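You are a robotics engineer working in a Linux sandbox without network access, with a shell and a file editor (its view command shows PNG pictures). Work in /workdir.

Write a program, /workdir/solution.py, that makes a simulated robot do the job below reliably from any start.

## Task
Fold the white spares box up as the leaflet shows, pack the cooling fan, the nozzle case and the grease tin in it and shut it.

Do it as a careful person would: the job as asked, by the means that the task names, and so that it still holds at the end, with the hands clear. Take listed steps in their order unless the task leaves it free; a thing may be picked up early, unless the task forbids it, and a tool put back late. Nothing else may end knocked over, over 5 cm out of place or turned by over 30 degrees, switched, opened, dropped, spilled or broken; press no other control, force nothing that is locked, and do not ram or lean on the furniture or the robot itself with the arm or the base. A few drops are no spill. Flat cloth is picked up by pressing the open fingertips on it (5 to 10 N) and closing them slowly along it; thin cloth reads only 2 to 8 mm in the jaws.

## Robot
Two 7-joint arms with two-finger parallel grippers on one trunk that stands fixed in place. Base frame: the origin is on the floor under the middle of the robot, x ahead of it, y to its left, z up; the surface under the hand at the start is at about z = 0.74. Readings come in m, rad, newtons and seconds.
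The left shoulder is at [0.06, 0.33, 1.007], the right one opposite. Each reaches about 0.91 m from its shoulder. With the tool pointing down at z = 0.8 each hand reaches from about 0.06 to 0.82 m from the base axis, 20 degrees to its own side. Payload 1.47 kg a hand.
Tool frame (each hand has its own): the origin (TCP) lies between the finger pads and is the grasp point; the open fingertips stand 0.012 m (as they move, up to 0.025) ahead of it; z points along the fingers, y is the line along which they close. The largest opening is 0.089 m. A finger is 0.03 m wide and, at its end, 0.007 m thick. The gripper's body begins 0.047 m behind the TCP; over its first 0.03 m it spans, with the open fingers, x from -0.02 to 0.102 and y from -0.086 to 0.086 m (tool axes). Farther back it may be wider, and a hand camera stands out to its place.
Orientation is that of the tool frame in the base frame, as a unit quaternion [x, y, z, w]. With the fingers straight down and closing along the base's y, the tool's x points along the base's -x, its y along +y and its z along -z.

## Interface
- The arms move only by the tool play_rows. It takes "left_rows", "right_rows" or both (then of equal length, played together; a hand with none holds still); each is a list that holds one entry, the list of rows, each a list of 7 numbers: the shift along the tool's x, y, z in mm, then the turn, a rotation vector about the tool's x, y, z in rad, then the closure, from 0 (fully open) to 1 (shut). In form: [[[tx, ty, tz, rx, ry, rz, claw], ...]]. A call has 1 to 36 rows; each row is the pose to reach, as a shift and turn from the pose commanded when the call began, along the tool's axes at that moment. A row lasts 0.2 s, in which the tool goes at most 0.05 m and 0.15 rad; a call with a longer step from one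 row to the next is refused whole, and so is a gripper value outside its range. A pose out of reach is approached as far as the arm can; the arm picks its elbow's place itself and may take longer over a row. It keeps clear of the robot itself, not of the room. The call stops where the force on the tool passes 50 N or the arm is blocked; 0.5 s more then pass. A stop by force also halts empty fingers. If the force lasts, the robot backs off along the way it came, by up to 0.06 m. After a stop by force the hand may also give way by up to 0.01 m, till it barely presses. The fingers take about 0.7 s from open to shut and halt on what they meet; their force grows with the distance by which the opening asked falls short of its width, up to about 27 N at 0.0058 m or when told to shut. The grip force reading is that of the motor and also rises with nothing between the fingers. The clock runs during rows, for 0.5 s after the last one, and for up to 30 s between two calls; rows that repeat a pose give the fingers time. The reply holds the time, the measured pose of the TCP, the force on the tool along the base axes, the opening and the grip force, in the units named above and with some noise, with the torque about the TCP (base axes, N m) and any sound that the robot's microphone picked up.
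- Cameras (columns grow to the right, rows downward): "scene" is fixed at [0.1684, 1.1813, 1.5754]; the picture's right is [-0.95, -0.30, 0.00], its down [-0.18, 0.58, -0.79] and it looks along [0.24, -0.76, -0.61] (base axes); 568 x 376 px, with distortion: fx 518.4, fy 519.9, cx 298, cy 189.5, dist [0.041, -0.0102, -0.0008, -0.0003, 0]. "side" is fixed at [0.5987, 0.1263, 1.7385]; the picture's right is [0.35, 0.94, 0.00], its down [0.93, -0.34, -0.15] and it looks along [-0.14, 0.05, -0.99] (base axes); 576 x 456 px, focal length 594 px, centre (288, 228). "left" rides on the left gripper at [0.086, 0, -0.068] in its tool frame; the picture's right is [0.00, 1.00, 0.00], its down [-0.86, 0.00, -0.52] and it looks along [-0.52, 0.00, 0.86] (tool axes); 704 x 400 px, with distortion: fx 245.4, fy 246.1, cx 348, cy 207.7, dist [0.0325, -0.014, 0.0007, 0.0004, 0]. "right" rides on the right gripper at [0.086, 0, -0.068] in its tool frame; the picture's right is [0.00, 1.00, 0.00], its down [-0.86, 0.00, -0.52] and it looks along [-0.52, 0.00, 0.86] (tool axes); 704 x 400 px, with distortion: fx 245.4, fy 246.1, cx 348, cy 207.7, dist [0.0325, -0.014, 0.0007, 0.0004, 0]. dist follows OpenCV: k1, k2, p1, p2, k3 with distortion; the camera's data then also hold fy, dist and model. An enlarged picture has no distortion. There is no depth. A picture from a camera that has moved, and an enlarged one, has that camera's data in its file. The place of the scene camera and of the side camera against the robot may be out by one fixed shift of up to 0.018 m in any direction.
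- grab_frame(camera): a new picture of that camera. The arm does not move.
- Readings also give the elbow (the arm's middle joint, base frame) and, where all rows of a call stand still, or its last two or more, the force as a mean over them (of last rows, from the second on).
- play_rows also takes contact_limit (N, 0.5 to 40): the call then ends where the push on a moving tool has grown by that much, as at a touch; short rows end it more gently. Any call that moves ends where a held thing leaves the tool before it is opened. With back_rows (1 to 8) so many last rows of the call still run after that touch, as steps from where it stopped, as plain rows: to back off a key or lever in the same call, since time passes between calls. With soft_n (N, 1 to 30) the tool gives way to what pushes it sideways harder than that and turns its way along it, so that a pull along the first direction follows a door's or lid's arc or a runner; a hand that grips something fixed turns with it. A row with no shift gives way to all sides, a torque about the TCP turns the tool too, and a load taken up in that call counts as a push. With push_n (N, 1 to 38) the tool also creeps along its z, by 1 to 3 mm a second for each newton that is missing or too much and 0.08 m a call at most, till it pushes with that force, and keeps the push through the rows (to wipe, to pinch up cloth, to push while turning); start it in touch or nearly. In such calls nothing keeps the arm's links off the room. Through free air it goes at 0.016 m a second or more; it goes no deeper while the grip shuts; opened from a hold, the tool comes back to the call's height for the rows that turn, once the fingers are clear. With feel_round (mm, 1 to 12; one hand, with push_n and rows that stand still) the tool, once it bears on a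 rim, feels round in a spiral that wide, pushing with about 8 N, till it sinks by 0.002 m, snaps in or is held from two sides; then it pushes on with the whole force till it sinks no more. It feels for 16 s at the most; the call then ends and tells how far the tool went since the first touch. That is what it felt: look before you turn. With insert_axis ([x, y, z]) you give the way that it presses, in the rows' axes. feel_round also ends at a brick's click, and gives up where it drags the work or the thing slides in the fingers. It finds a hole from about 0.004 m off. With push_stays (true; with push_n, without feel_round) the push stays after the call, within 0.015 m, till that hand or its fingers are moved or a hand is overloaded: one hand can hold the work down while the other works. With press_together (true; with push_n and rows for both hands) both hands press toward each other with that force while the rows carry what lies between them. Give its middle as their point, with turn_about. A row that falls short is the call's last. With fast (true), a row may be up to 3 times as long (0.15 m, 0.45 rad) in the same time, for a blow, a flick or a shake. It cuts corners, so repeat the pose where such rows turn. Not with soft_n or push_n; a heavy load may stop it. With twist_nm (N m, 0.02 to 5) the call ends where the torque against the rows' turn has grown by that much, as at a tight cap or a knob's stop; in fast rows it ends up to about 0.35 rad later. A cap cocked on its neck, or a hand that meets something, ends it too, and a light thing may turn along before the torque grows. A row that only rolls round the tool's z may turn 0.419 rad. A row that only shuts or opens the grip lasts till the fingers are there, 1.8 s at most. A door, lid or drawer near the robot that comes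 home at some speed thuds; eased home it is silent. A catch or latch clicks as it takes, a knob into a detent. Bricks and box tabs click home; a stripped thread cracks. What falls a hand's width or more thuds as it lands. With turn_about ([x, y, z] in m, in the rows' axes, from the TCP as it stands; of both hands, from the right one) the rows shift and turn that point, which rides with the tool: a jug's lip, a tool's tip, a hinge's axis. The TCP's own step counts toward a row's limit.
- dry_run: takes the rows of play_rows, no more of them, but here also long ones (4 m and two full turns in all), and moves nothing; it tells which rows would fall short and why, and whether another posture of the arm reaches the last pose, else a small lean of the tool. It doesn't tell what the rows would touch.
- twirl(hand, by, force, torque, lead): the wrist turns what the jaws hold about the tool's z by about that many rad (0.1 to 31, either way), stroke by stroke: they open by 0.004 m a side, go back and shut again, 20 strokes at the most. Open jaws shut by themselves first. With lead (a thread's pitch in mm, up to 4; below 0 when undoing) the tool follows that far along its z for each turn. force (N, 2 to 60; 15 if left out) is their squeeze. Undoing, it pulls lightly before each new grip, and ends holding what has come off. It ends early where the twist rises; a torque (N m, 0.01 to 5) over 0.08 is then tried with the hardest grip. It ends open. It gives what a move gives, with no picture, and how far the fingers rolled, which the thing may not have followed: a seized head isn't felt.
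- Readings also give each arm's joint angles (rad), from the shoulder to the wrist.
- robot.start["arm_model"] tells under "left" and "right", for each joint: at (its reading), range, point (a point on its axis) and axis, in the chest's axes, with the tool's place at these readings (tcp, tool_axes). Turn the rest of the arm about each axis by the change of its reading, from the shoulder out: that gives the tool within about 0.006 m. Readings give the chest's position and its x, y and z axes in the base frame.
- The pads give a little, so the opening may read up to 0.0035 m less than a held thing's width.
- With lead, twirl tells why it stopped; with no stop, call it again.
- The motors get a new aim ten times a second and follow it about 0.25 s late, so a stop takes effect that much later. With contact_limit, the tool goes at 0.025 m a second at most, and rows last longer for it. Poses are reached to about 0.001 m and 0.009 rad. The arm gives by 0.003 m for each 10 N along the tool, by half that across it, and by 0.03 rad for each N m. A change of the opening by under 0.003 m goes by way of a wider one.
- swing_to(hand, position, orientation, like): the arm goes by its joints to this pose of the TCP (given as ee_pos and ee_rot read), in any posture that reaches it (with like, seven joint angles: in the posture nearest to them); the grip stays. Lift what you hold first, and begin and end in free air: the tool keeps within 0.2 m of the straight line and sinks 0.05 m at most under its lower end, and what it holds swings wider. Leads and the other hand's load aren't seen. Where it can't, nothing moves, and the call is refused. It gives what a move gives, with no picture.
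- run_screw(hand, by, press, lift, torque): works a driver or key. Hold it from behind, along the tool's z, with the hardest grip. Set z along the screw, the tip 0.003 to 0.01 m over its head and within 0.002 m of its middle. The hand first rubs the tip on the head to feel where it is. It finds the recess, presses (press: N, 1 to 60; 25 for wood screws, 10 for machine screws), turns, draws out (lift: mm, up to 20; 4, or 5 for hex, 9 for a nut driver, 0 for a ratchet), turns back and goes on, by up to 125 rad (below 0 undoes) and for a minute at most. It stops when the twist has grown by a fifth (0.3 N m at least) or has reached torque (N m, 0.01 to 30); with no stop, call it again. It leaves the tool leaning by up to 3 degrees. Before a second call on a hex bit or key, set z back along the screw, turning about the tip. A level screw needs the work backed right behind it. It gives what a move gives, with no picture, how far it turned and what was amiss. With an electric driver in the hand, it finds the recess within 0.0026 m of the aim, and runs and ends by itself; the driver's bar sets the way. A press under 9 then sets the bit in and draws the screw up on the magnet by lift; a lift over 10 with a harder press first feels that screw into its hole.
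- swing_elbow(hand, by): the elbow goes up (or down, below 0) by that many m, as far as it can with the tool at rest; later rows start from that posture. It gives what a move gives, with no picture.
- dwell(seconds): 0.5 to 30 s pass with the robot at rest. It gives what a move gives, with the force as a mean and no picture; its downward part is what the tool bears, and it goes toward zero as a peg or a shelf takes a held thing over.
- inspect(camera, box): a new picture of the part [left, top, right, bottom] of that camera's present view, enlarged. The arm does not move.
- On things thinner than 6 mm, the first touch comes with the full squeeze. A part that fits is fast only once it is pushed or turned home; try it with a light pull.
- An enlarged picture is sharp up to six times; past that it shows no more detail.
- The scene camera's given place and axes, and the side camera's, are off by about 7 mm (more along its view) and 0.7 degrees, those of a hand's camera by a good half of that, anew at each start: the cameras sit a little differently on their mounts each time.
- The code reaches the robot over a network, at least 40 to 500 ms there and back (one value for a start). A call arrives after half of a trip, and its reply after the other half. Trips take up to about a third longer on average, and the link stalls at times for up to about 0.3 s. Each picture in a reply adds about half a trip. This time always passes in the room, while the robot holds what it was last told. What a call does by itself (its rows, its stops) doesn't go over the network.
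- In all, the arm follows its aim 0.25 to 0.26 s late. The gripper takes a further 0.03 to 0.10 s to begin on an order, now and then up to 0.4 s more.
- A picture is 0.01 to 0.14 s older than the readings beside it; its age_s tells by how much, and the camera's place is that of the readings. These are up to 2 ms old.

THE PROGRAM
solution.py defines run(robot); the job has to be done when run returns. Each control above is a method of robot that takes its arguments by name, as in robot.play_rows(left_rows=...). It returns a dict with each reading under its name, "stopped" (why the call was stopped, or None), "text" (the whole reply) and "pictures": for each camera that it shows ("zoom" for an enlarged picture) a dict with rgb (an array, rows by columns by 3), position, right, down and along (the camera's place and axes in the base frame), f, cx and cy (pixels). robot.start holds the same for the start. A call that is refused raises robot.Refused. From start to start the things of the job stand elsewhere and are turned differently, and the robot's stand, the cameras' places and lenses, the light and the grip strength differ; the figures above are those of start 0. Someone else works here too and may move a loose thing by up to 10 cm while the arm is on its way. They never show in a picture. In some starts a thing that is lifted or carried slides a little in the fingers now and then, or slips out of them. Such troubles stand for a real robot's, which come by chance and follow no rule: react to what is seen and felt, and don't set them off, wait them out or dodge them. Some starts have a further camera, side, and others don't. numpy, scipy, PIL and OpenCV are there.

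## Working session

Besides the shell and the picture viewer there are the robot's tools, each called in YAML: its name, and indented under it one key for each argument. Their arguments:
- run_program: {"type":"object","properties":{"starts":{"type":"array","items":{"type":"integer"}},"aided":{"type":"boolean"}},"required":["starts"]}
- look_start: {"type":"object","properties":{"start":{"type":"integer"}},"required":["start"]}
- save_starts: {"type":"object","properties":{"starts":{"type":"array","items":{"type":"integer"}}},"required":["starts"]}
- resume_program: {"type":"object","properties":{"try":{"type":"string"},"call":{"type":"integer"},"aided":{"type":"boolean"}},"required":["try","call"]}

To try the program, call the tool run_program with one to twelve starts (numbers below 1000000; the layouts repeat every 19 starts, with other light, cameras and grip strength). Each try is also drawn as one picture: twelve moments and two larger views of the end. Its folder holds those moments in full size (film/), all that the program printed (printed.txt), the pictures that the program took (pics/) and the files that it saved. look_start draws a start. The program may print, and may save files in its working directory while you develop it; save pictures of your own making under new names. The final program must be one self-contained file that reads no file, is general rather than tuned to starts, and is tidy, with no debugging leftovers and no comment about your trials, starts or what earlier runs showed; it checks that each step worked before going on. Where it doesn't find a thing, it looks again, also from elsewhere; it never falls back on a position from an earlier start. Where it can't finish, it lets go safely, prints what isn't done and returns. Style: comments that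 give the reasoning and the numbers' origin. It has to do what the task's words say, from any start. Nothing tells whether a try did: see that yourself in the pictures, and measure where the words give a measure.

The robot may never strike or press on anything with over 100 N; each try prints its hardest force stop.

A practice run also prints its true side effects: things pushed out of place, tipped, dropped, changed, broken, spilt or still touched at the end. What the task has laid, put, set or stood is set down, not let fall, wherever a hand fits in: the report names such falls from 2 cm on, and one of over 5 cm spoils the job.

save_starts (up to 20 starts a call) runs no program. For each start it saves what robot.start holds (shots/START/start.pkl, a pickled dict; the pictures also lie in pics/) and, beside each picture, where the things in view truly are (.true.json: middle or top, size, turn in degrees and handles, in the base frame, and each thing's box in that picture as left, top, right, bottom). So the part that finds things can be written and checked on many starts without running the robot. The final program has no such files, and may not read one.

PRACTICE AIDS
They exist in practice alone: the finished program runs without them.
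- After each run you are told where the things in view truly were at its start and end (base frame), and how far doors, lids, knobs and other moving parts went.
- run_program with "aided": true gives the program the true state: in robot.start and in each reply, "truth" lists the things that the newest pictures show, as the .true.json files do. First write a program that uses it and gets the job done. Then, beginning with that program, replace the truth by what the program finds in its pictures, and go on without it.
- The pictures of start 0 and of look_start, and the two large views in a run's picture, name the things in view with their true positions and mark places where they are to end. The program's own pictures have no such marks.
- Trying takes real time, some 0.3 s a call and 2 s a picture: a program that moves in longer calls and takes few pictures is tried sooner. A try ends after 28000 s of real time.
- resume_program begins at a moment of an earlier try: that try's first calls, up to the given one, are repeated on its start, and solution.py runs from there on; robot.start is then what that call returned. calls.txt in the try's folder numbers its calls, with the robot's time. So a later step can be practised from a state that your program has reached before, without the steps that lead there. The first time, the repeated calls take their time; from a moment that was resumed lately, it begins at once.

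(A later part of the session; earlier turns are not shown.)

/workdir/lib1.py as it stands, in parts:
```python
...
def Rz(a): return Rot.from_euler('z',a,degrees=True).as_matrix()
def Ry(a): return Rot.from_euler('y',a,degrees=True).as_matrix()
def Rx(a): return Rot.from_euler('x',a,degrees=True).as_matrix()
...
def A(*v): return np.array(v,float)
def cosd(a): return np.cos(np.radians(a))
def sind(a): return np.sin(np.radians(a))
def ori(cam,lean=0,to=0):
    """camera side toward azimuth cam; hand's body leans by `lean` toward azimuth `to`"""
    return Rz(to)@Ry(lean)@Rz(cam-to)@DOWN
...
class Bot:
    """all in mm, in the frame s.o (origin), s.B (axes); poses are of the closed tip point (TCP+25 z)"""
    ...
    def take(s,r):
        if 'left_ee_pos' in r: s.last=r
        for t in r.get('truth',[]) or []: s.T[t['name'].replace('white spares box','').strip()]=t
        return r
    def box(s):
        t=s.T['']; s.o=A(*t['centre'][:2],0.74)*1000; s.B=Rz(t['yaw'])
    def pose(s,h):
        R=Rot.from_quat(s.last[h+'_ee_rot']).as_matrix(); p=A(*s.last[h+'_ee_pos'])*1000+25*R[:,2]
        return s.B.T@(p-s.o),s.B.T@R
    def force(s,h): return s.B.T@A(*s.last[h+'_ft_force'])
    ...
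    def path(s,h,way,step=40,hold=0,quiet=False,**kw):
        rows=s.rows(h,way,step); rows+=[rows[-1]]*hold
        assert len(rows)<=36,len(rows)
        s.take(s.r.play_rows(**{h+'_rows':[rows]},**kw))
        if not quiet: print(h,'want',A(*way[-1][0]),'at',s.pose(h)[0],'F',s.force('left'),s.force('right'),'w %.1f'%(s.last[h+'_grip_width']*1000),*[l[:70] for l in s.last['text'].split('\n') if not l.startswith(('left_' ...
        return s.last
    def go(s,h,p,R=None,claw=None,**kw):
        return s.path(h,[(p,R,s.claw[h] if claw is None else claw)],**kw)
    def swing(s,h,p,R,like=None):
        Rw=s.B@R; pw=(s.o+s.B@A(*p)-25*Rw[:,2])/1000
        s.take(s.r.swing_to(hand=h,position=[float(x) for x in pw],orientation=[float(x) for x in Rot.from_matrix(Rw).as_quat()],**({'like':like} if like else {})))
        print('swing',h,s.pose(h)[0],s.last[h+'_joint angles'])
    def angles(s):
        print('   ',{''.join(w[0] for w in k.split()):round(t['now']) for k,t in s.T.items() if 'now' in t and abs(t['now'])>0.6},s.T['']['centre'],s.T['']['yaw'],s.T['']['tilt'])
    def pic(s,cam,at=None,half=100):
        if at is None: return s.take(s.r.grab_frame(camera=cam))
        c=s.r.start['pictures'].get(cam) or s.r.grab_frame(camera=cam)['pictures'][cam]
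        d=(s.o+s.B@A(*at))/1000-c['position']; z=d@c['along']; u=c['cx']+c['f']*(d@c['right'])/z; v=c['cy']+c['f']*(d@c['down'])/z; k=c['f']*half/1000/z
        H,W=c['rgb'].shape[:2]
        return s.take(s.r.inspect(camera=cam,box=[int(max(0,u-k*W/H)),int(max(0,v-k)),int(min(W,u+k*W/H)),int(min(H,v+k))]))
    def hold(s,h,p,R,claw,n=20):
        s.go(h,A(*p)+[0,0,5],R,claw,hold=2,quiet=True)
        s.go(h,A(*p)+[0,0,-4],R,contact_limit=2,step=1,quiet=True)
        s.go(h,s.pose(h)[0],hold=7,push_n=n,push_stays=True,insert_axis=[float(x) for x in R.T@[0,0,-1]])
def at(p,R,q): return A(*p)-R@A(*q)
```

resume_program:
  try: "015_start14"
  call: 41
  aided: true

```text
start 14: the program ran to its end; ended at 93 s after 20 calls; force stops 0; side effects: spares box is still touched; spares box left side is still touched; picture: runs/016_start14/film.png
truly, at the start (base frame, m): white spares box middle [0.462, 0.122, 0.741], turned -5.0 degrees; cooling fan middle [0.276, -0.07, 0.75], turned -130.0 degrees; white spares box inside top [0.462, 0.124, 0.743], turned -5.0 degrees; nozzle case middle [0.501, -0.156, 0.75], turned 60.0 degrees; grease tin middle [0.358, -0.155, 0.75], turned 0.0 degrees; white spares box back wall middle [0.471, 0.228, 0.741], turned to -0.0 degrees (shut 90.0, open 0.0); white spares box right back ear middle [0.587, 0.218, 0.741], turned to 0.0 degrees (shut 90.0, open 0.0); white spares box lid middle [0.48, 0.329, 0.741], turned to 0.0 degrees (shut 90.0, open 0.0); white spares box right side middle [0.578, 0.112, 0.741], turned to 0.0 degrees (shut 90.0, open 0.0); white spares box left back ear middle [0.356, 0.237, 0.741], turned to 0.0 degrees (shut 90.0, open 0.0); white spares box right lid wing middle [0.586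, 0.323, 0.741], turned to 0.0 degrees (shut 90.0, open 0.0); white spares box left side middle [0.346, 0.132, 0.741], turned to 0.0 degrees (shut 90.0, open 0.0); leaflet middle [0.737, 0.273, 0.873], turned -99.0 degrees; white spares box left lid wing middle [0.375, 0.341, 0.741], turned to 0.0 degrees (shut 90.0, open 0.0); white spares box front wall middle [0.453, 0.016, 0.741], turned to -0.0 degrees (shut 90.0, open 0.0); white spares box lid flap middle [0.488, 0.425, 0.741], turned to 0.0 degrees (shut 90.0, open 0.0)
truly, at the end (base frame, m): white spares box middle [0.465, 0.123, 0.741], turned -5.0 degrees; cooling fan middle [0.276, -0.07, 0.75], turned -130.0 degrees; white spares box inside top [0.465, 0.124, 0.743], turned -5.0 degrees; nozzle case middle [0.501, -0.156, 0.75], turned 60.0 degrees; grease tin middle [0.358, -0.155, 0.75], turned 0.0 degrees; white spares box left side middle [0.349, 0.132, 0.744], turned to 7.0 degrees (shut 90.0, open 0.0); white spares box back wall middle [0.473, 0.229, 0.741], turned to 0.1 degrees (shut 90.0, open 0.0); white spares box left front ear middle [0.341, 0.025, 0.744], turned to -0.0 degrees (shut 90.0, open 0.0); white spares box front wall middle [0.456, 0.017, 0.742], turned to -0.0 degrees (shut 90.0, open 0.0); white spares box right side middle [0.581, 0.113, 0.742], turned to 0.1 degrees (shut 90.0, open 0.0); white spares box right back ear middle [0.589, 0.219, 0.742], turned to 0.1 degrees (shut 90.0, open 0.0); white spares box left back ear middle [0.358, 0.237, 0.744], turned to 0.1 degrees (shut 90.0, open 0.0); white spares box wall top middle [0.454, -0.011, 0.742], turned to -0.0 degrees (shut 90.0, open 0.0); white spares box inner wall middle [0.452, -0.038, 0.742], turned to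 -0.0 degrees (shut 90.0, open 0.0); white spares box lid middle [0.481, 0.329, 0.742], turned to -0.1 degrees (shut 90.0, open 0.0); white spares box right front ear middle [0.572, 0.006, 0.742], turned to -0.0 degrees (shut 90.0, open 0.0)
truly, parts that move: white spares box back wall turns from 90 (shut) to 0 (open) degrees: -0 at the start, -0 to 0.1 on the way, 0.1 at the end; white spares box right back ear turns from 90 (shut) to 0 (open) degrees: 0 at the start, 0 to 0.1 on the way, 0.1 at the end; white spares box lid turns from 90 (shut) to 0 (open) degrees: 0 at the start, -0.1 to 0 on the way, -0.1 at the end; white spares box right side turns from 90 (shut) to 0 (open) degrees: 0 at the start, 0 to 0.1 on the way, 0.1 at the end; white spares box left back ear turns from 90 (shut) to 0 (open) degrees: 0 at the start, 0 to 0.1 on the way, 0.1 at the end; white spares box right lid wing turns from 90 (shut) to 0 (open) degrees: 0 at the start, 0 to 0 on the way, 0 at the end; white spares box left side turns from 90 (shut) to 0 (open) degrees: 0 at the start, 0 to 7 on the way, 7 at the end; white spares box left lid wing turns from 90 (shut) to 0 (open) degrees: 0 at the start, 0 to 0 on the way, 0 at the end
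[6. 0. 0.] [-142.7  -41.2    8.2] [ 0.9  0.5 -0.1] 0.1 [0.463, 0.123, 0.741] 0.0888
[0.8 0.  0. ] [-142.1  -41.     8.3] [-0.6  0.7  0.2] 0.1 [0.463, 0.123, 0.741] 0.0884
[0.8 0.  0. ] [-141.   -40.9    8.1] [-0.3  0.4  2.2] 0.1 [0.463, 0.123, 0.741] 0.0888
[0.8 0.  0. ] [-140.3  -40.4    7.8] [-2.9 -0.6  0.5] 0.1 [0.463, 0.123, 0.741] 0.0888
[0.8 0.  0. ] [-140.3  -40.4    7.8] [-3.  -1.1 -0.5] 0.1 [0.463, 0.123, 0.741] 0.0888
[0.8 0.  0. ] [-140.3  -40.4    7.8] [-4.9 -1.9  0.8] 0.1 [0.463, 0.123, 0.741] 0.0888
[0.8 0.  0. ] [-139.9  -40.5    8. ] [-5.1 -0.9 -0.1] 0.2 [0.463, 0.123, 0.741] 0.0888
[0.2 0.  0.7] [-139.8  -40.9    8.1] [-4.9 -0.2  0. ] 0.2 [0.463, 0.123, 0.741] 0.0888
[0.2 0.  0.7] [-139.4  -40.8    9. ] [-5.1 -1.1 -1.4] 1.4 [0.464, 0.123, 0.741] 0.0888
[0.2 0.  0.7] [-139.2  -40.9    9. ] [-5.  -0.5 -0.5] 1.4 [0.464, 0.123, 0.741] 0.0888
[0.2 0.  0.7] [-138.9  -41.2   10.1] [-3.7 -0.1  0.4] 2.8 [0.464, 0.123, 0.741] 0.0888
[0.2 0.  0.7] [-138.7  -41.3   11. ] [-5.1 -0.7 -0.8] 3.7 [0.464, 0.123, 0.741] 0.0888
[0.2 0.  0.7] [-138.7  -41.2   10.9] [-3.4 -1.2 -0.3] 3.6 [0.464, 0.123, 0.741] 0.0888
[0.2 0.  0.7] [-138.6  -41.3   12.3] [-4.6  0.2 -1.9] 4.6 [0.464, 0.123, 0.741] 0.0888
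[0.2 0.  0.7] [-138.5  -41.3   12.7] [-4.1 -0.8 -1.1] 5.1 [0.464, 0.123, 0.741] 0.0888
[0.2 0.  0.7] [-138.2  -41.3   12.9] [-3.   0.  -1.1] 6.0 [0.465, 0.123, 0.741] 0.0888
[0.2 0.  0.7] [-138.2  -41.5   13.9] [-3.4 -0.3 -1.7] 6.6 [0.465, 0.123, 0.741] 0.0888
[0.2 0.  0.7] [-137.9  -41.4   14.2] [-4.2  0.6 -1.9] 7.0 [0.465, 0.123, 0.741] 0.0888
[0.2 0.  0.7] [-137.8  -41.2   14.7] [-4.  -1.3 -0.6] 7.0 [0.465, 0.123, 0.741] 0.0888
```

```bash
cd /workdir; cat lib1.py > solution.py; cat >> solution.py <<'E'
def run(robot):
    b=Bot(robot); b.box()
    RL=ori(-90,35,90); RR=Ry(-4)@ori(90,30,-90)
    q=A(0,44.5*np.sign((RR.T@[-1,0,0])[1]),-13)
    e=lambda: b.pose('right')[0]+b.pose('right')[1]@q
    def ep(pts,**kw):
        b.path('right',[(at(p,RR,q),) for p in pts],quiet=True,hold=4,**kw); print(e(),b.force('right'),b.T['left side']['now'],b.T['']['centre'],b.T['']['tilt'],b.last['stopped'])
    x0,y0,z0=e()
    ep([(-138.5,y0,z0)],step=1.5)
    ep([(-138.0+49.5*(1-cosd(a)),y0,z0+49.5*sind(a)) for a in (1,2,4,6,9,12,16,20,25,30)])
    ep([e()+[-15,0,0]])
    b.take(robot.dwell(seconds=5)); b.angles()
    if b.T['left side']['now']<3: return
    ep([(-152,y0,z0+1)])
    r=42
    def Q(a): return (-91.5-r*cosd(a)-1.5*sind(a),y0,z0+1.5+r*sind(a)-1.5*cosd(a)) if a>=90 else (-91.5-49.5*cosd(a)-1.5*sind(a),y0,z0+max(1,49.5*sind(a)-8))
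    for a in (45,60,90,110,130,150):
        cur=b.T['left side']['now']
        ep([Q(t) for t in np.linspace(max(cur-10,8),a,8)])
        ep([Q(t) for t in np.linspace(a,a-12,3)])
        ep([Q(t) for t in np.linspace(a-12,max(a-80,5),8)])
    b.take(robot.dwell(seconds=20)); b.angles()
    b.pic('scene',(-100,0,20)); b.angles()
E
```

```text
(no output)
```

resume_program:
  try: "015_start14"
  call: 41
  aided: true

```text
start 14: the program ran to its end; ended at 78 s after 4 calls; force stops 0; side effects: spares box is still touched; picture: runs/017_start14/film.png
truly, at the start (base frame, m): white spares box middle [0.462, 0.122, 0.741], turned -5.0 degrees; cooling fan middle [0.276, -0.07, 0.75], turned -130.0 degrees; white spares box inside top [0.462, 0.124, 0.743], turned -5.0 degrees; nozzle case middle [0.501, -0.156, 0.75], turned 60.0 degrees; grease tin middle [0.358, -0.155, 0.75], turned 0.0 degrees; white spares box back wall middle [0.471, 0.228, 0.741], turned to -0.0 degrees (shut 90.0, open 0.0); white spares box right back ear middle [0.587, 0.218, 0.741], turned to 0.0 degrees (shut 90.0, open 0.0); white spares box lid middle [0.48, 0.329, 0.741], turned to 0.0 degrees (shut 90.0, open 0.0); white spares box right side middle [0.578, 0.112, 0.741], turned to 0.0 degrees (shut 90.0, open 0.0); white spares box left back ear middle [0.356, 0.237, 0.741], turned to 0.0 degrees (shut 90.0, open 0.0); white spares box right lid wing middle [0.586, 0.323, 0.741], turned to 0.0 degrees (shut 90.0, open 0.0); white spares box left side middle [0.346, 0.132, 0.741], turned to 0.0 degrees (shut 90.0, open 0.0); leaflet middle [0.737, 0.273, 0.873], turned -99.0 degrees; white spares box left lid wing middle [0.375, 0.341, 0.741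], turned to 0.0 degrees (shut 90.0, open 0.0); white spares box front wall middle [0.453, 0.016, 0.741], turned to -0.0 degrees (shut 90.0, open 0.0); white spares box lid flap middle [0.488, 0.425, 0.741], turned to 0.0 degrees (shut 90.0, open 0.0)
truly, at the end (base frame, m): white spares box middle [0.464, 0.123, 0.741], turned -5.0 degrees; white spares box inside top [0.464, 0.124, 0.743], turned -5.0 degrees; nozzle case middle [0.501, -0.156, 0.75], turned 60.0 degrees; grease tin middle [0.358, -0.155, 0.75], turned 0.0 degrees; white spares box back wall middle [0.472, 0.229, 0.741], turned to 0.1 degrees (shut 90.0, open 0.0); white spares box left side middle [0.348, 0.132, 0.742], turned to 0.2 degrees (shut 90.0, open 0.0); white spares box left front ear middle [0.339, 0.025, 0.742], turned to -0.0 degrees (shut 90.0, open 0.0); white spares box right side middle [0.58, 0.113, 0.742], turned to 0.1 degrees (shut 90.0, open 0.0); white spares box front wall middle [0.455, 0.017, 0.742], turned to -0.0 degrees (shut 90.0, open 0.0); white spares box right back ear middle [0.588, 0.219, 0.742], turned to 0.1 degrees (shut 90.0, open 0.0); white spares box left back ear middle [0.357, 0.238, 0.742], turned to 0.1 degrees (shut 90.0, open 0.0); white spares box wall top middle [0.453, -0.011, 0.742], turned to -0.0 degrees (shut 90.0, open 0.0); white spares box inner wall middle [0.451, -0.038, 0.742], turned to -0.0 degrees (shut 90.0, open 0.0); white spares box lid middle [0.481, 0.329, 0.742], turned to -0.1 degrees (shut 90.0, open 0.0); white spares box right front ear middle [0.571, 0.006, 0.742], turned to -0.0 degrees (shut 90.0, open 0.0); white spares box right lid wing middle [0.586, 0.324, 0.742], turned to 0.0 degrees (shut 90.0, open 0.0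)
truly, parts that move: white spares box back wall turns from 90 (shut) to 0 (open) degrees: -0 at the start, -0 to 0.1 on the way, 0.1 at the end; white spares box right back ear turns from 90 (shut) to 0 (open) degrees: 0 at the start, 0 to 0.1 on the way, 0.1 at the end; white spares box lid turns from 90 (shut) to 0 (open) degrees: 0 at the start, -0.1 to 0 on the way, -0.1 at the end; white spares box right side turns from 90 (shut) to 0 (open) degrees: 0 at the start, 0 to 0.1 on the way, 0.1 at the end; white spares box left back ear turns from 90 (shut) to 0 (open) degrees: 0 at the start, 0 to 0.1 on the way, 0.1 at the end; white spares box right lid wing turns from 90 (shut) to 0 (open) degrees: 0 at the start, 0 to 0 on the way, 0 at the end; white spares box left side turns from 90 (shut) to 0 (open) degrees: 0 at the start, 0 to 0.2 on the way, 0.2 at the end; white spares box left lid wing turns from 90 (shut) to 0 (open) degrees: 0 at the start, 0 to 0 on the way, 0 at the end
[-140.5  -41.1    8. ] [-2.9  0.2  0.7] 0.1 [0.463, 0.123, 0.741] 0 None
[-128.9  -41.    33. ] [0.6 0.2 0.2] 0.2 [0.464, 0.123, 0.741] 0 None
[-144.3  -41.3   33.1] [-1.7 -0.   0.5] 0.2 [0.464, 0.123, 0.741] 0 None
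    {} [0.464, 0.123, 0.741] -5.0 0
```

```bash
cd /workdir; cat lib1.py > solution.py; cat >> solution.py <<'E'
def run(robot):
    b=Bot(robot); b.box()
    RL=ori(-90,35,90); RR=Ry(-4)@ori(90,30,-90)
    q=A(0,44.5*np.sign((RR.T@[-1,0,0])[1]),-13)
    e=lambda: b.pose('right')[0]+b.pose('right')[1]@q
    def rel(d,n=1,**kw):
        p=b.pose('right')[0]
        b.path('right',[(p+A(*d)*(i+1)/n,) for i in range(n)],quiet=True,hold=3,**kw); print(A(*d),n,e(),b.force('right'),b.T['left side']['now'],b.T['']['centre'])
    x0,y0,z0=e()
    for N,dz,n in ((3,1.5,3),(3,1.5,1),(6,1.5,1),(6,4,2),(6,4,8)):
        print('trial',N,dz,n)
        b.go('right',at((-143,y0,z0),RR,q),quiet=True)
        for k in range(10):
            b.go('right',b.pose('right')[0]+[1.0,0,0],quiet=True,hold=2)
            if b.force('right')[0]<-N: break
        print(e(),b.force('right'),k)
        for k in range(2): rel([0.1*dz,0,dz],n)
        rel([-8,0,0])
        if b.T['left side']['now']>0.8:
            b.go('right',at((-135,y0,z0+25),RR,q),quiet=True);b.go('right',at((-135,y0,z0+2),RR,q),quiet=True);b.go('right',at((-146,y0,z0+10),RR,q),quiet=True); b.angles()
        b.go('right',at((-147,y0,z0+3),RR,q),quiet=True)
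        b.go('right',at((-147,y0,0),RR,q),RR,contact_limit=2,step=1,quiet=True); z0=e()[2]
E
```

```text
(no output)
```

resume_program:
  try: "015_start14"
  call: 41
  aided: true

```text
start 14: the program ran to its end; ended at 162 s after 78 calls; force stops 0; side effects: spares box is still touched; picture: runs/018_start14/film.png
truly, at the start (base frame, m): white spares box middle [0.462, 0.122, 0.741], turned -5.0 degrees; cooling fan middle [0.276, -0.07, 0.75], turned -130.0 degrees; white spares box inside top [0.462, 0.124, 0.743], turned -5.0 degrees; nozzle case middle [0.501, -0.156, 0.75], turned 60.0 degrees; grease tin middle [0.358, -0.155, 0.75], turned 0.0 degrees; white spares box back wall middle [0.471, 0.228, 0.741], turned to -0.0 degrees (shut 90.0, open 0.0); white spares box right back ear middle [0.587, 0.218, 0.741], turned to 0.0 degrees (shut 90.0, open 0.0); white spares box lid middle [0.48, 0.329, 0.741], turned to 0.0 degrees (shut 90.0, open 0.0); white spares box right side middle [0.578, 0.112, 0.741], turned to 0.0 degrees (shut 90.0, open 0.0); white spares box left back ear middle [0.356, 0.237, 0.741], turned to 0.0 degrees (shut 90.0, open 0.0); white spares box right lid wing middle [0.586, 0.323, 0.741], turned to 0.0 degrees (shut 90.0, open 0.0); white spares box left side middle [0.346, 0.132, 0.741], turned to 0.0 degrees (shut 90.0, open 0.0); leaflet middle [0.737, 0.273, 0.873], turned -99.0 degrees; white spares box left lid wing middle [0.375, 0.341, 0.741], turned to 0.0 degrees (shut 90.0, open 0.0); white spares box front wall middle [0.453, 0.016, 0.741], turned to -0.0 degrees (shut 90.0, open 0.0); white spares box lid flap middle [0.488, 0.425, 0.741], turned to 0.0 degrees (shut 90.0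, open 0.0)
truly, at the end (base frame, m): white spares box middle [0.466, 0.123, 0.741], turned -4.0 degrees; white spares box inside top [0.466, 0.124, 0.743], turned -4.0 degrees; nozzle case middle [0.501, -0.156, 0.75], turned 60.0 degrees; grease tin middle [0.358, -0.155, 0.75], turned 0.0 degrees; white spares box left side middle [0.35, 0.131, 0.742], turned to 0.7 degrees (shut 90.0, open 0.0); white spares box back wall middle [0.474, 0.228, 0.741], turned to 0.1 degrees (shut 90.0, open 0.0); white spares box left front ear middle [0.342, 0.024, 0.742], turned to 0.0 degrees (shut 90.0, open 0.0); white spares box front wall middle [0.458, 0.017, 0.742], turned to -0.0 degrees (shut 90.0, open 0.0); white spares box right side middle [0.582, 0.114, 0.742], turned to 0.1 degrees (shut 90.0, open 0.0); white spares box right back ear middle [0.59, 0.219, 0.742], turned to 0.1 degrees (shut 90.0, open 0.0); white spares box left back ear middle [0.359, 0.237, 0.742], turned to 0.2 degrees (shut 90.0, open 0.0); white spares box wall top middle [0.456, -0.011, 0.742], turned to -0.0 degrees (shut 90.0, open 0.0); white spares box inner wall middle [0.454, -0.039, 0.742], turned to -0.0 degrees (shut 90.0, open 0.0); white spares box lid middle [0.482, 0.329, 0.742], turned to -0.1 degrees (shut 90.0, open 0.0); white spares box right front ear middle [0.574, 0.006, 0.742], turned to -0.0 degrees (shut 90.0, open 0.0); white spares box right lid wing middle [0.588, 0.324, 0.742], turned to -0.0 degrees (shut 90.0, open 0.0)
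truly, parts that move: white spares box back wall turns from 90 (shut) to 0 (open) degrees: -0 at the start, -0 to 0.1 on the way, 0.1 at the end; white spares box right back ear turns from 90 (shut) to 0 (open) degrees: 0 at the start, 0 to 0.1 on the way, 0.1 at the end; white spares box lid turns from 90 (shut) to 0 (open) degrees: 0 at the start, -0.1 to 0 on the way, -0.1 at the end; white spares box right side turns from 90 (shut) to 0 (open) degrees: 0 at the start, 0 to 0.1 on the way, 0.1 at the end; white spares box left back ear turns from 90 (shut) to 0 (open) degrees: 0 at the start, 0 to 0.2 on the way, 0.2 at the end; white spares box right lid wing turns from 90 (shut) to 0 (open) degrees: 0 at the start, 0 to 0 on the way, -0 at the end; white spares box left side turns from 90 (shut) to 0 (open) degrees: 0 at the start, 0 to 7.3 on the way, 0.7 at the end; white spares box left lid wing turns from 90 (shut) to 0 (open) degrees: 0 at the start, 0 to 0 on the way, 0 at the end
trial 3 1.5 3
[-140.6  -41.1    7.9] [-4.3 -1.6  2.7] 4
[0.2 0.  1.5] 3 [-140.3  -41.4    8.9] [-4.3 -0.6 -0.4] 0.9 [0.463, 0.123, 0.741]
[0.2 0.  1.5] 3 [-139.8  -41.4   10.1] [-4.1 -0.4 -0.4] 2.5 [0.464, 0.123, 0.741]
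[-8.  0.  0.] 1 [-145.4  -41.2   10.9] [ 0.2  0.2 -0.4] 1.4 [0.464, 0.123, 0.741]
    {} [0.464, 0.123, 0.741] -5.0 0
trial 3 1.5 1
[-139.3  -40.1    7.8] [-5.4 -0.6  1.7] 4
[0.2 0.  1.5] 1 [-139.3  -40.3    8.7] [-4.   0.3 -0.6] 1.0 [0.464, 0.123, 0.741]
[0.2 0.  1.5] 1 [-139.6  -40.3   10.6] [-3.5  0.2 -1.3] 3.0 [0.464, 0.123, 0.741]
[-8.  0.  0.] 1 [-145.8  -41.    11.1] [ 0.5 -0.1 -0.5] 1.3 [0.464, 0.123, 0.741]
    {} [0.464, 0.123, 0.741] -5.0 0
trial 6 1.5 1
[-139.1  -41.     8. ] [-6.3 -1.2  3.9] 8
[0.2 0.  1.5] 1 [-138.8  -41.2    8. ] [-6.5 -1.3  0.5] 0.2 [0.464, 0.123, 0.741]
[0.2 0.  1.5] 1 [-138.4  -40.9    9.4] [-5.9 -0.9  0. ] 1.9 [0.465, 0.123, 0.741]
[-8.  0.  0.] 1 [-141.6  -41.1   11. ] [0.1 0.  0.5] 1.3 [0.465, 0.123, 0.741]
    {} [0.465, 0.123, 0.741] -5.0 0
trial 6 4 2
[-138.3  -40.9    7.9] [-5.  -1.5  3.3] 9
[0.4 0.  4. ] 2 [-137.7  -40.8   10.2] [-5.8 -1.8 -0.2] 2.8 [0.465, 0.123, 0.741]
[0.4 0.  4. ] 2 [-137.1  -40.8   13.9] [-5.3 -1.  -2.9] 7.3 [0.466, 0.123, 0.741]
[-8.  0.  0.] 1 [-140.7  -40.9   15.5] [-0.7 -0.6 -0.1] 0.5 [0.466, 0.123, 0.741]
trial 6 4 8
[-137.4  -40.7    7.8] [-5.1 -1.3  3.6] 9
[0.4 0.  4. ] 8 [-137.   -40.7   10.7] [-5.1  0.1 -0.5] 3.6 [0.466, 0.123, 0.741]
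[0.4 0.  4. ] 8 [-136.4  -40.6   13.3] [-6.5 -2.8 -1.6] 6.7 [0.466, 0.123, 0.741]
[-8.  0.  0.] 1 [-139.8  -40.3   15.7] [-0.4  0.3  0. ] 0.7 [0.466, 0.123, 0.741]
```

```bash
cd /workdir; cat lib1.py > solution.py; cat >> solution.py <<'E'
def run(robot):
    b=Bot(robot); b.box()
    RL=ori(-90,35,90); RR=Ry(-4)@ori(90,30,-90)
    q=A(0,44.5*np.sign((RR.T@[-1,0,0])[1]),-13)
    e=lambda: b.pose('right')[0]+b.pose('right')[1]@q
    b.go('left',b.pose('left')[0]+[-6,0,0],step=1.5,hold=6,push_n=35,push_stays=True,insert_axis=[float(x) for x in RL.T@[0,0,-1]])
    def rel(d,n=1,**kw):
        p=b.pose('right')[0]
        b.path('right',[(p+A(*d)*(i+1)/n,) for i in range(n)],quiet=True,hold=5,**kw)
        a=b.T['left side']['now'];F=b.force('right')
        print(A(*d),e(),F,a,'Ft %.1f Fr %.1f'%(-F@[sind(a),0,cosd(a)],-F@[cosd(a),0,-sind(a)]),b.T['']['centre'],b.T['']['tilt'],b.force('left'))
    rel([13,0,0],7)
    def P(a): return A(49.5*(1-cosd(a))+6*cosd(a),0,49.5*sind(a)-6*sind(a))
    aa=[0,4,8,12,16,20,25,30,37,45]
    for a0,a1 in zip(aa,aa[1:]):
        rel(P(a1)-P(a0)+[0.3,0,0],3)
        if a1>8 and b.T['left side']['now']<2: return
    rel([-25,0,0],3)
    b.take(robot.dwell(seconds=5)); b.angles()
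    if b.T['left side']['now']<3: return
    x0,y0,z0=e(); z0=8
    def ep(pts,**kw):
        b.path('right',[(at(p,RR,q),) for p in pts],quiet=True,hold=5,**kw); print(e(),b.force('right'),b.T['left side']['now'],b.T['']['centre'],b.T['']['tilt'],b.last['stopped'])
    ep([(-152,y0,z0+1)])
    r=42
    def Q(a): return (-91.5-r*cosd(a)-1.5*sind(a),y0,z0+1.5+r*sind(a)-1.5*cosd(a)) if a>=90 else (-91.5-49.5*cosd(a)-1.5*sind(a),y0,z0+max(1,49.5*sind(a)-10))
    for a in (60,90,110,130,150):
        cur=b.T['left side']['now']
        ep([Q(t) for t in np.linspace(max(cur-10,8),a,8)])
        ep([Q(t) for t in np.linspace(a,a-12,3)])
        ep([Q(t) for t in np.linspace(a-12,max(a-90,5),8)])
    b.take(robot.dwell(seconds=20)); b.angles()
    b.pic('scene',(-100,0,20)); b.angles()
E
```

```text
(no output)
```

resume_program:
  try: "015_start14"
  call: 41
  aided: true

```text
start 14: the program ran to its end; ended at 83 s after 8 calls; force stops 0; side effects: spares box is still touched; picture: runs/019_start14/film.png
truly, at the start (base frame, m): white spares box middle [0.462, 0.122, 0.741], turned -5.0 degrees; cooling fan middle [0.276, -0.07, 0.75], turned -130.0 degrees; white spares box inside top [0.462, 0.124, 0.743], turned -5.0 degrees; nozzle case middle [0.501, -0.156, 0.75], turned 60.0 degrees; grease tin middle [0.358, -0.155, 0.75], turned 0.0 degrees; white spares box back wall middle [0.471, 0.228, 0.741], turned to -0.0 degrees (shut 90.0, open 0.0); white spares box right back ear middle [0.587, 0.218, 0.741], turned to 0.0 degrees (shut 90.0, open 0.0); white spares box lid middle [0.48, 0.329, 0.741], turned to 0.0 degrees (shut 90.0, open 0.0); white spares box right side middle [0.578, 0.112, 0.741], turned to 0.0 degrees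 (shut 90.0, open 0.0); white spares box left back ear middle [0.356, 0.237, 0.741], turned to 0.0 degrees (shut 90.0, open 0.0); white spares box right lid wing middle [0.586, 0.323, 0.741], turned to 0.0 degrees (shut 90.0, open 0.0); white spares box left side middle [0.346, 0.132, 0.741], turned to 0.0 degrees (shut 90.0, open 0.0); leaflet middle [0.737, 0.273, 0.873], turned -99.0 degrees; white spares box left lid wing middle [0.375, 0.341, 0.741], turned to 0.0 degrees (shut 90.0, open 0.0); white spares box front wall middle [0.453, 0.016, 0.741], turned to -0.0 degrees (shut 90.0, open 0.0); white spares box lid flap middle [0.488, 0.425, 0.741], turned to 0.0 degrees (shut 90.0, open 0.0)
truly, at the end (base frame, m): white spares box middle [0.464, 0.123, 0.741], turned -5.0 degrees; white spares box inside top [0.464, 0.124, 0.743], turned -5.0 degrees; nozzle case middle [0.501, -0.156, 0.75], turned 60.0 degrees; grease tin middle [0.358, -0.155, 0.75], turned 0.0 degrees; white spares box back wall middle [0.472, 0.229, 0.741], turned to 0.2 degrees (shut 90.0, open 0.0); white spares box left side middle [0.348, 0.132, 0.741], turned to 0.1 degrees (shut 90.0, open 0.0); white spares box left front ear middle [0.339, 0.025, 0.742], turned to -0.0 degrees (shut 90.0, open 0.0); white spares box front wall middle [0.455, 0.017, 0.742], turned to -0.0 degrees (shut 90.0, open 0.0); white spares box right side middle [0.579, 0.113, 0.742], turned to 0.1 degrees (shut 90.0, open 0.0); white spares box wall top middle [0.453, -0.011, 0.742], turned to -0.0 degrees (shut 90.0, open 0.0); white spares box left back ear middle [0.357, 0.238, 0.742], turned to 0.1 degrees (shut 90.0, open 0.0); white spares box right back ear middle [0.588, 0.219, 0.742], turned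 to 0.1 degrees (shut 90.0, open 0.0); white spares box inner wall middle [0.45, -0.038, 0.742], turned to -0.0 degrees (shut 90.0, open 0.0); white spares box lid middle [0.481, 0.329, 0.742], turned to -0.1 degrees (shut 90.0, open 0.0); white spares box right front ear middle [0.571, 0.006, 0.742], turned to -0.0 degrees (shut 90.0, open 0.0); white spares box left lid wing middle [0.375, 0.341, 0.742], turned to 0.0 degrees (shut 90.0, open 0.0)
truly, parts that move: white spares box back wall turns from 90 (shut) to 0 (open) degrees: -0 at the start, -0 to 0.2 on the way, 0.2 at the end; white spares box right back ear turns from 90 (shut) to 0 (open) degrees: 0 at the start, 0 to 0.1 on the way, 0.1 at the end; white spares box lid turns from 90 (shut) to 0 (open) degrees: 0 at the start, -0.1 to 0 on the way, -0.1 at the end; white spares box right side turns from 90 (shut) to 0 (open) degrees: 0 at the start, 0 to 0.1 on the way, 0.1 at the end; white spares box left back ear turns from 90 (shut) to 0 (open) degrees: 0 at the start, 0 to 0.1 on the way, 0.1 at the end; white spares box right lid wing turns from 90 (shut) to 0 (open) degrees: 0 at the start, 0 to 0 on the way, 0 at the end; white spares box left side turns from 90 (shut) to 0 (open) degrees: 0 at the start, 0 to 13.6 on the way, 0.1 at the end; white spares box left lid wing turns from 90 (shut) to 0 (open) degrees: 0 at the start, 0 to 0 on the way, 0 at the end
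left want [-5.4 31.4  0.3] at [-0.2 31.4 -0. ] F [-0.2 -0.1 34.4] [-1.  -0.5  0. ] w 89.5
[13.  0.  0.] [-140.4  -41.2    7.8] [-6.6 -0.9  2.9] 0.1 Ft -2.9 Fr 6.7 [0.463, 0.123, 0.741] 0 [ 0.1 -0.2 34.7]
[0.4 0.  3. ] [-140.4  -41.2    9.4] [-7.7 -1.2 -1.9] 1.8 Ft 2.1 Fr 7.7 [0.463, 0.123, 0.741] 0 [ 0.3  0.5 34.4]
[0.6 0.  3. ] [-140.   -41.1   12.5] [-7.6 -0.1 -0.6] 5.5 Ft 1.3 Fr 7.5 [0.463, 0.123, 0.741] 0 [-0.3 -0.9 35.3]
[0.8 0.  3. ] [-139.6  -41.1   14.6] [-7.7 -1.  -0.3] 8.2 Ft 1.4 Fr 7.6 [0.463, 0.123, 0.741] 0 [ 0.1 -0.2 34.4]
[1.  0.  2.9] [-138.6  -41.4   18.2] [-8.3 -1.2 -1.8] 11.9 Ft 3.5 Fr 7.8 [0.463, 0.123, 0.741] 0 [ 0.1 -0.5 33.5]
[1.2 0.  2.9] [-137.8  -41.4   19.5] [-8.  -2.  -2.1] 13.6 Ft 3.9 Fr 7.2 [0.464, 0.123, 0.741] 0 [ 0.9 -0.5 33.1]
[1.8 0.  3.5] [-129.3  -41.    26.3] [0.7 0.3 0. ] 0.1 Ft -0.0 Fr -0.7 [0.464, 0.123, 0.741] 0 [ 0.9 -0.1 35. ]
```

```bash
cd /workdir; cat lib1.py > solution.py; cat >> solution.py <<'E'
def run(robot):
    b=Bot(robot); b.box()
    RL=ori(-90,35,90)
    b.swing('left',(0,40,150),RL)
    b.hold('left',at((0,40,11),RL,(0,0,-13)),RL,0,30)
    b.go('left',b.pose('left')[0]+[-6,0,0],step=1.5,hold=4,push_n=35,push_stays=True,insert_axis=[float(x) for x in RL.T@[0,0,-1]])
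    R0=ori(-90)
    RR=lambda be,L,ps: Rz(ps)@Ry(-be)@Rx(L)@R0
    q=R0.T@A(-44.5,15,13.7)
    e=lambda: b.pose('right')[0]+b.pose('right')[1]@q
    def ep(pts,step=40,**kw):
        b.path('right',[(at(p,R,q),R) for p,R in pts],quiet=True,hold=5,step=step,**kw)
        a=b.T['left side']['now'];F=b.force('right')
        print(e(),F,a,'Ft %.1f Fr %.1f'%(-F@[sind(a),0,cosd(a)],-F@[cosd(a),0,-sind(a)]),b.T['']['centre'],b.T['']['tilt'],b.force('left'),b.last['stopped'] or '')
    y=-20; R=RR(4,-2,-3)
    b.swing('right',at((-147,y,80),R,q),R)
    ep([((-147,y,4),R)])
    b.go('right',at((-147,y,-3),R,q),R,contact_limit=2,step=1); z=e()[2]; print(e())
    ep([((-135,y,z),R)],step=2)
    def rel(d,R,n=3):
        ep([(e()+d,R)],step=max(1,np.linalg.norm(d)/n))
    rel([0.3,0,8],R)
    rel([0,0,0],RR(4,10,0))
    rel([0.5,0,2],RR(20,13,0))
    rel([1,0,3],RR(35,18,0))
    b.pic('scene',(-100,0,20))
    for k in range(8):
        rel([2+k,0,3],RR(35,18,0))
    rel([-45,0,-20],RR(35,18,0))
    b.take(robot.dwell(seconds=5)); b.angles()
    b.pic('scene',(-100,0,20))
E
```

```text
(no output)
```

run_program:
  starts: [14]
  aided: true

```text
start 14: the program ran to its end; ended at 70 s after 25 calls; force stops 0; side effects: spares box is still touched; picture: runs/020_start14/film.png
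truly, at the start (base frame, m): white spares box middle [0.462, 0.122, 0.741], turned -5.0 degrees; cooling fan middle [0.276, -0.07, 0.75], turned -130.0 degrees; white spares box inside top [0.462, 0.124, 0.743], turned -5.0 degrees; nozzle case middle [0.501, -0.156, 0.75], turned 60.0 degrees; grease tin middle [0.358, -0.155, 0.75], turned 0.0 degrees; white spares box back wall middle [0.471, 0.228, 0.741], turned to -0.0 degrees (shut 90.0, open 0.0); white spares box right back ear middle [0.587, 0.218, 0.741], turned to 0.0 degrees (shut 90.0, open 0.0); white spares box lid middle [0.48, 0.329, 0.741], turned to 0.0 degrees (shut 90.0, open 0.0); white spares box right side middle [0.578, 0.112, 0.741], turned to 0.0 degrees (shut 90.0, open 0.0); white spares box left back ear middle [0.356, 0.237, 0.741], turned to 0.0 degrees (shut 90.0, open 0.0); white spares box right lid wing middle [0.586, 0.323, 0.741], turned to 0.0 degrees (shut 90.0, open 0.0); white spares box left side middle [0.346, 0.132, 0.741], turned to 0.0 degrees (shut 90.0, open 0.0); leaflet middle [0.737, 0.273, 0.873], turned -99.0 degrees; white spares box left lid wing middle [0.375, 0.341, 0.741], turned to 0.0 degrees (shut 90.0, open 0.0); white spares box front wall middle [0.453, 0.016, 0.741], turned to -0.0 degrees (shut 90.0, open 0.0); white spares box lid flap middle [0.488, 0.425, 0.741], turned to 0.0 degrees (shut 90.0, open 0.0)
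truly, at the end (base frame, m): white spares box middle [0.467, 0.123, 0.741], turned -4.0 degrees; cooling fan middle [0.276, -0.07, 0.75], turned -130.0 degrees; white spares box inside top [0.467, 0.124, 0.743], turned -4.0 degrees; nozzle case middle [0.501, -0.156, 0.75], turned 60.0 degrees; grease tin middle [0.358, -0.155, 0.75], turned 0.0 degrees; white spares box left side middle [0.358, 0.13, 0.759], turned to 44.1 degrees (shut 90.0, open 0.0); white spares box back wall middle [0.474, 0.229, 0.741], turned to 0.2 degrees (shut 90.0, open 0.0); white spares box left front ear middle [0.35, 0.023, 0.759], turned to -0.0 degrees (shut 90.0, open 0.0); white spares box left back ear middle [0.365, 0.236, 0.758], turned to 0.1 degrees (shut 90.0, open 0.0); white spares box right side middle [0.582, 0.114, 0.742], turned to 0.1 degrees (shut 90.0, open 0.0); white spares box front wall middle [0.459, 0.017, 0.742], turned to -0.0 degrees (shut 90.0, open 0.0); white spares box right back ear middle [0.59, 0.22, 0.742], turned to 0.2 degrees (shut 90.0, open 0.0); white spares box wall top middle [0.457, -0.011, 0.742], turned to -0.0 degrees (shut 90.0, open 0.0); white spares box lid middle [0.481, 0.329, 0.742], turned to -0.2 degrees (shut 90.0, open 0.0); white spares box inner wall middle [0.455, -0.039, 0.742], turned to -0.0 degrees (shut 90.0, open 0.0); white spares box right front ear middle [0.575, 0.007, 0.742], turned to -0.0 degrees (shut 90.0, open 0.0)
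truly, parts that move: white spares box back wall turns from 90 (shut) to 0 (open) degrees: -0 at the start, -0 to 0.2 on the way, 0.2 at the end; white spares box right back ear turns from 90 (shut) to 0 (open) degrees: 0 at the start, 0 to 0.2 on the way, 0.2 at the end; white spares box lid turns from 90 (shut) to 0 (open) degrees: 0 at the start, -0.2 to 0 on the way, -0.2 at the end; white spares box right side turns from 90 (shut) to 0 (open) degrees: 0 at the start, 0 to 0.1 on the way, 0.1 at the end; white spares box left back ear turns from 90 (shut) to 0 (open) degrees: 0 at the start, 0 to 0.1 on the way, 0.1 at the end; white spares box right lid wing turns from 90 (shut) to 0 (open) degrees: 0 at the start, 0 to 0 on the way, -0 at the end; white spares box left side turns from 90 (shut) to 0 (open) degrees: 0 at the start, 0 to 88.2 on the way, 44.1 at the end; white spares box left lid wing turns from 90 (shut) to 0 (open) degrees: 0 at the start, 0 to 0 on the way, 0 at the end
swing left [ -0.2  40.2 149.5] [1.646, -0.586, -1.466, 2.381, 0.038, 0.764, -1.503]
left want [ 0.2 32.7  1.3] at [ 0.9 32.1  0.1] F [-6.7  2.  30.3] [-0.2 -0.2  0.5] w 89.4
left want [-5.1 32.1  0.1] at [-0.1 32.1 -0.1] F [-0.3  0.8 33.9] [ 0.8 -0.3  0.5] w 89.4
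swing right [-102.8  -38.2   70.5] [2.129, 0.995, -1.396, 1.953, 1.005, 1.178, 2.051]
[-147.2  -19.6    2.2] [-0.3 -0.1 -0.6] 0.1 Ft 0.6 Fr 0.3 [0.462, 0.122, 0.741] 0 [-1.8  0.7 35.1] 
right want [-102.6  -37.8  -13. ] at [-103.4  -38.3   -8.8] F [-1.   0.  35.4] [-0.   0.1  0.1] w 88.8 stopped in row 4 (right hand): the force on the tool changed by as muc
[-147.8  -20.6    1.3]
[-139.7  -19.5    1.1] [-8.3 -1.9  3.1] 0.1 Ft -3.1 Fr 8.3 [0.462, 0.122, 0.741] 0 [-1.3  0.3 34.8] 
[-139.1  -19.5    6.2] [-7.7 -1.4 -0.2] 6.1 Ft 1.0 Fr 7.6 [0.462, 0.122, 0.741] 0 [-0.2 -0.9 35.7] 
[-139.2  -19.3    6.9] [-8.6 -1.9 -2.2] 4.2 Ft 2.8 Fr 8.4 [0.463, 0.122, 0.741] 0 [-0.2  0.1 35.1] 
[-139.8  -19.8    9.1] [-9.9 -1.6  0.1] 5.0 Ft 0.8 Fr 9.9 [0.464, 0.122, 0.741] 0 [ 0.1  0.4 34.7] 
[-140.1  -19.5   11.3] [-11.2  -2.4  -0.9] 8.2 Ft 2.5 Fr 11.0 [0.465, 0.122, 0.741] 0 [ 1.2 -0.7 33.6] 
[-138.5  -19.6   14.4] [-11.5  -2.   -2. ] 11.7 Ft 4.3 Fr 10.8 [0.465, 0.122, 0.741] 0 [ 1.6 -0.4 34.1] 
[-136.5  -19.7   17.1] [-12.3  -2.2  -1.1] 15.6 Ft 4.4 Fr 11.5 [0.466, 0.123, 0.741] 0 [ 1.8 -0.3 33.2] 
[-130.6  -18.5   21.3] [-9.  -0.5 -0.4] 25.8 Ft 4.3 Fr 7.9 [0.466, 0.123, 0.741] 0 [ 2.6 -1.  32.9] 
[-123.1  -18.5   25.2] [-4.5  1.3 -1. ] 36.6 Ft 3.5 Fr 3.0 [0.466, 0.123, 0.741] 0 [ 0.7  0.1 33.9] 
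[-117.2  -18.9   27.9] [-4.4  0.8 -1.7] 44.5 Ft 4.3 Fr 1.9 [0.466, 0.123, 0.741] 0 [ 1.4 -0.5 33.2] 
[-109.7  -19.1   31.2] [-4.5  0.5 -2.3] 54.2 Ft 5.0 Fr 0.7 [0.467, 0.123, 0.741] 0 [ 1.  -0.8 33. ] 
[-102.8  -18.9   34.4] [-6.6 -0.6 -0.7] 67.7 Ft 6.3 Fr 1.8 [0.467, 0.123, 0.741] 0 [ 1.  -0.2 33.2] 
[-92.8 -18.6  36.5] [-5.6 -0.3 -1.4] 88.2 Ft 5.6 Fr -1.2 [0.467, 0.123, 0.741] 0 [ 1.7 -1.3 32.8] 
[-133.   -20.6   18.3] [ 0.9 -0.1 -0.5] 44.1 Ft -0.3 Fr -1.0 [0.467, 0.123, 0.741] 0 [-0.2 -0.6 33.8] 
    {'ls': 44} [0.467, 0.123, 0.741] -4.0 0
```

```bash
cd /workdir; cat lib1.py > solution.py; cat >> solution.py <<'E'
def run(robot):
    b=Bot(robot); b.box()
    R0=ori(-90)
    RR=lambda be,L,ps: Rz(ps)@Ry(-be)@Rx(L)@R0
    q=R0.T@A(-44.5,0,13.7)
    e=lambda: b.pose('right')[0]+b.pose('right')[1]@q
    def ep(pts,step=40,**kw):
        b.path('right',[(at(p,R,q),R) for p,R in pts],quiet=True,hold=5,step=step,**kw)
        a=b.T['left side']['now'];F=b.force('right')
        print(e(),F,a,'Ft %.1f Fr %.1f'%(-F@[sind(a),0,cosd(a)],-F@[cosd(a),0,-sind(a)]),b.T['']['centre'],b.T['']['tilt'],b.force('left'),b.last['stopped'] or '')
    y=-45; R=RR(20,5,0); r=40
    def Q(a): return ((-91.5-r*cosd(a)-1.5*sind(a),y,1.5+r*sind(a)-1.5*cosd(a)),R)
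    ep([((-135,y,18),R)])
    for a in (60,88,110,130,150,170):
        cur=b.T['left side']['now']
        print('to',a)
        ep([Q(t) for t in np.linspace(cur-10,a,8)])
        if a==130:
            b.take(robot.dwell(seconds=20)); ep([Q(a)])
        ep([Q(t) for t in np.linspace(a,a-20,3)])
        ep([Q(t) for t in np.linspace(a-20,max(a-95,25),8)])
    b.take(robot.dwell(seconds=30)); b.angles()
    b.take(robot.dwell(seconds=30)); b.angles()
    b.pic('scene',(-100,0,20))
E
```

```text
(no output)
```

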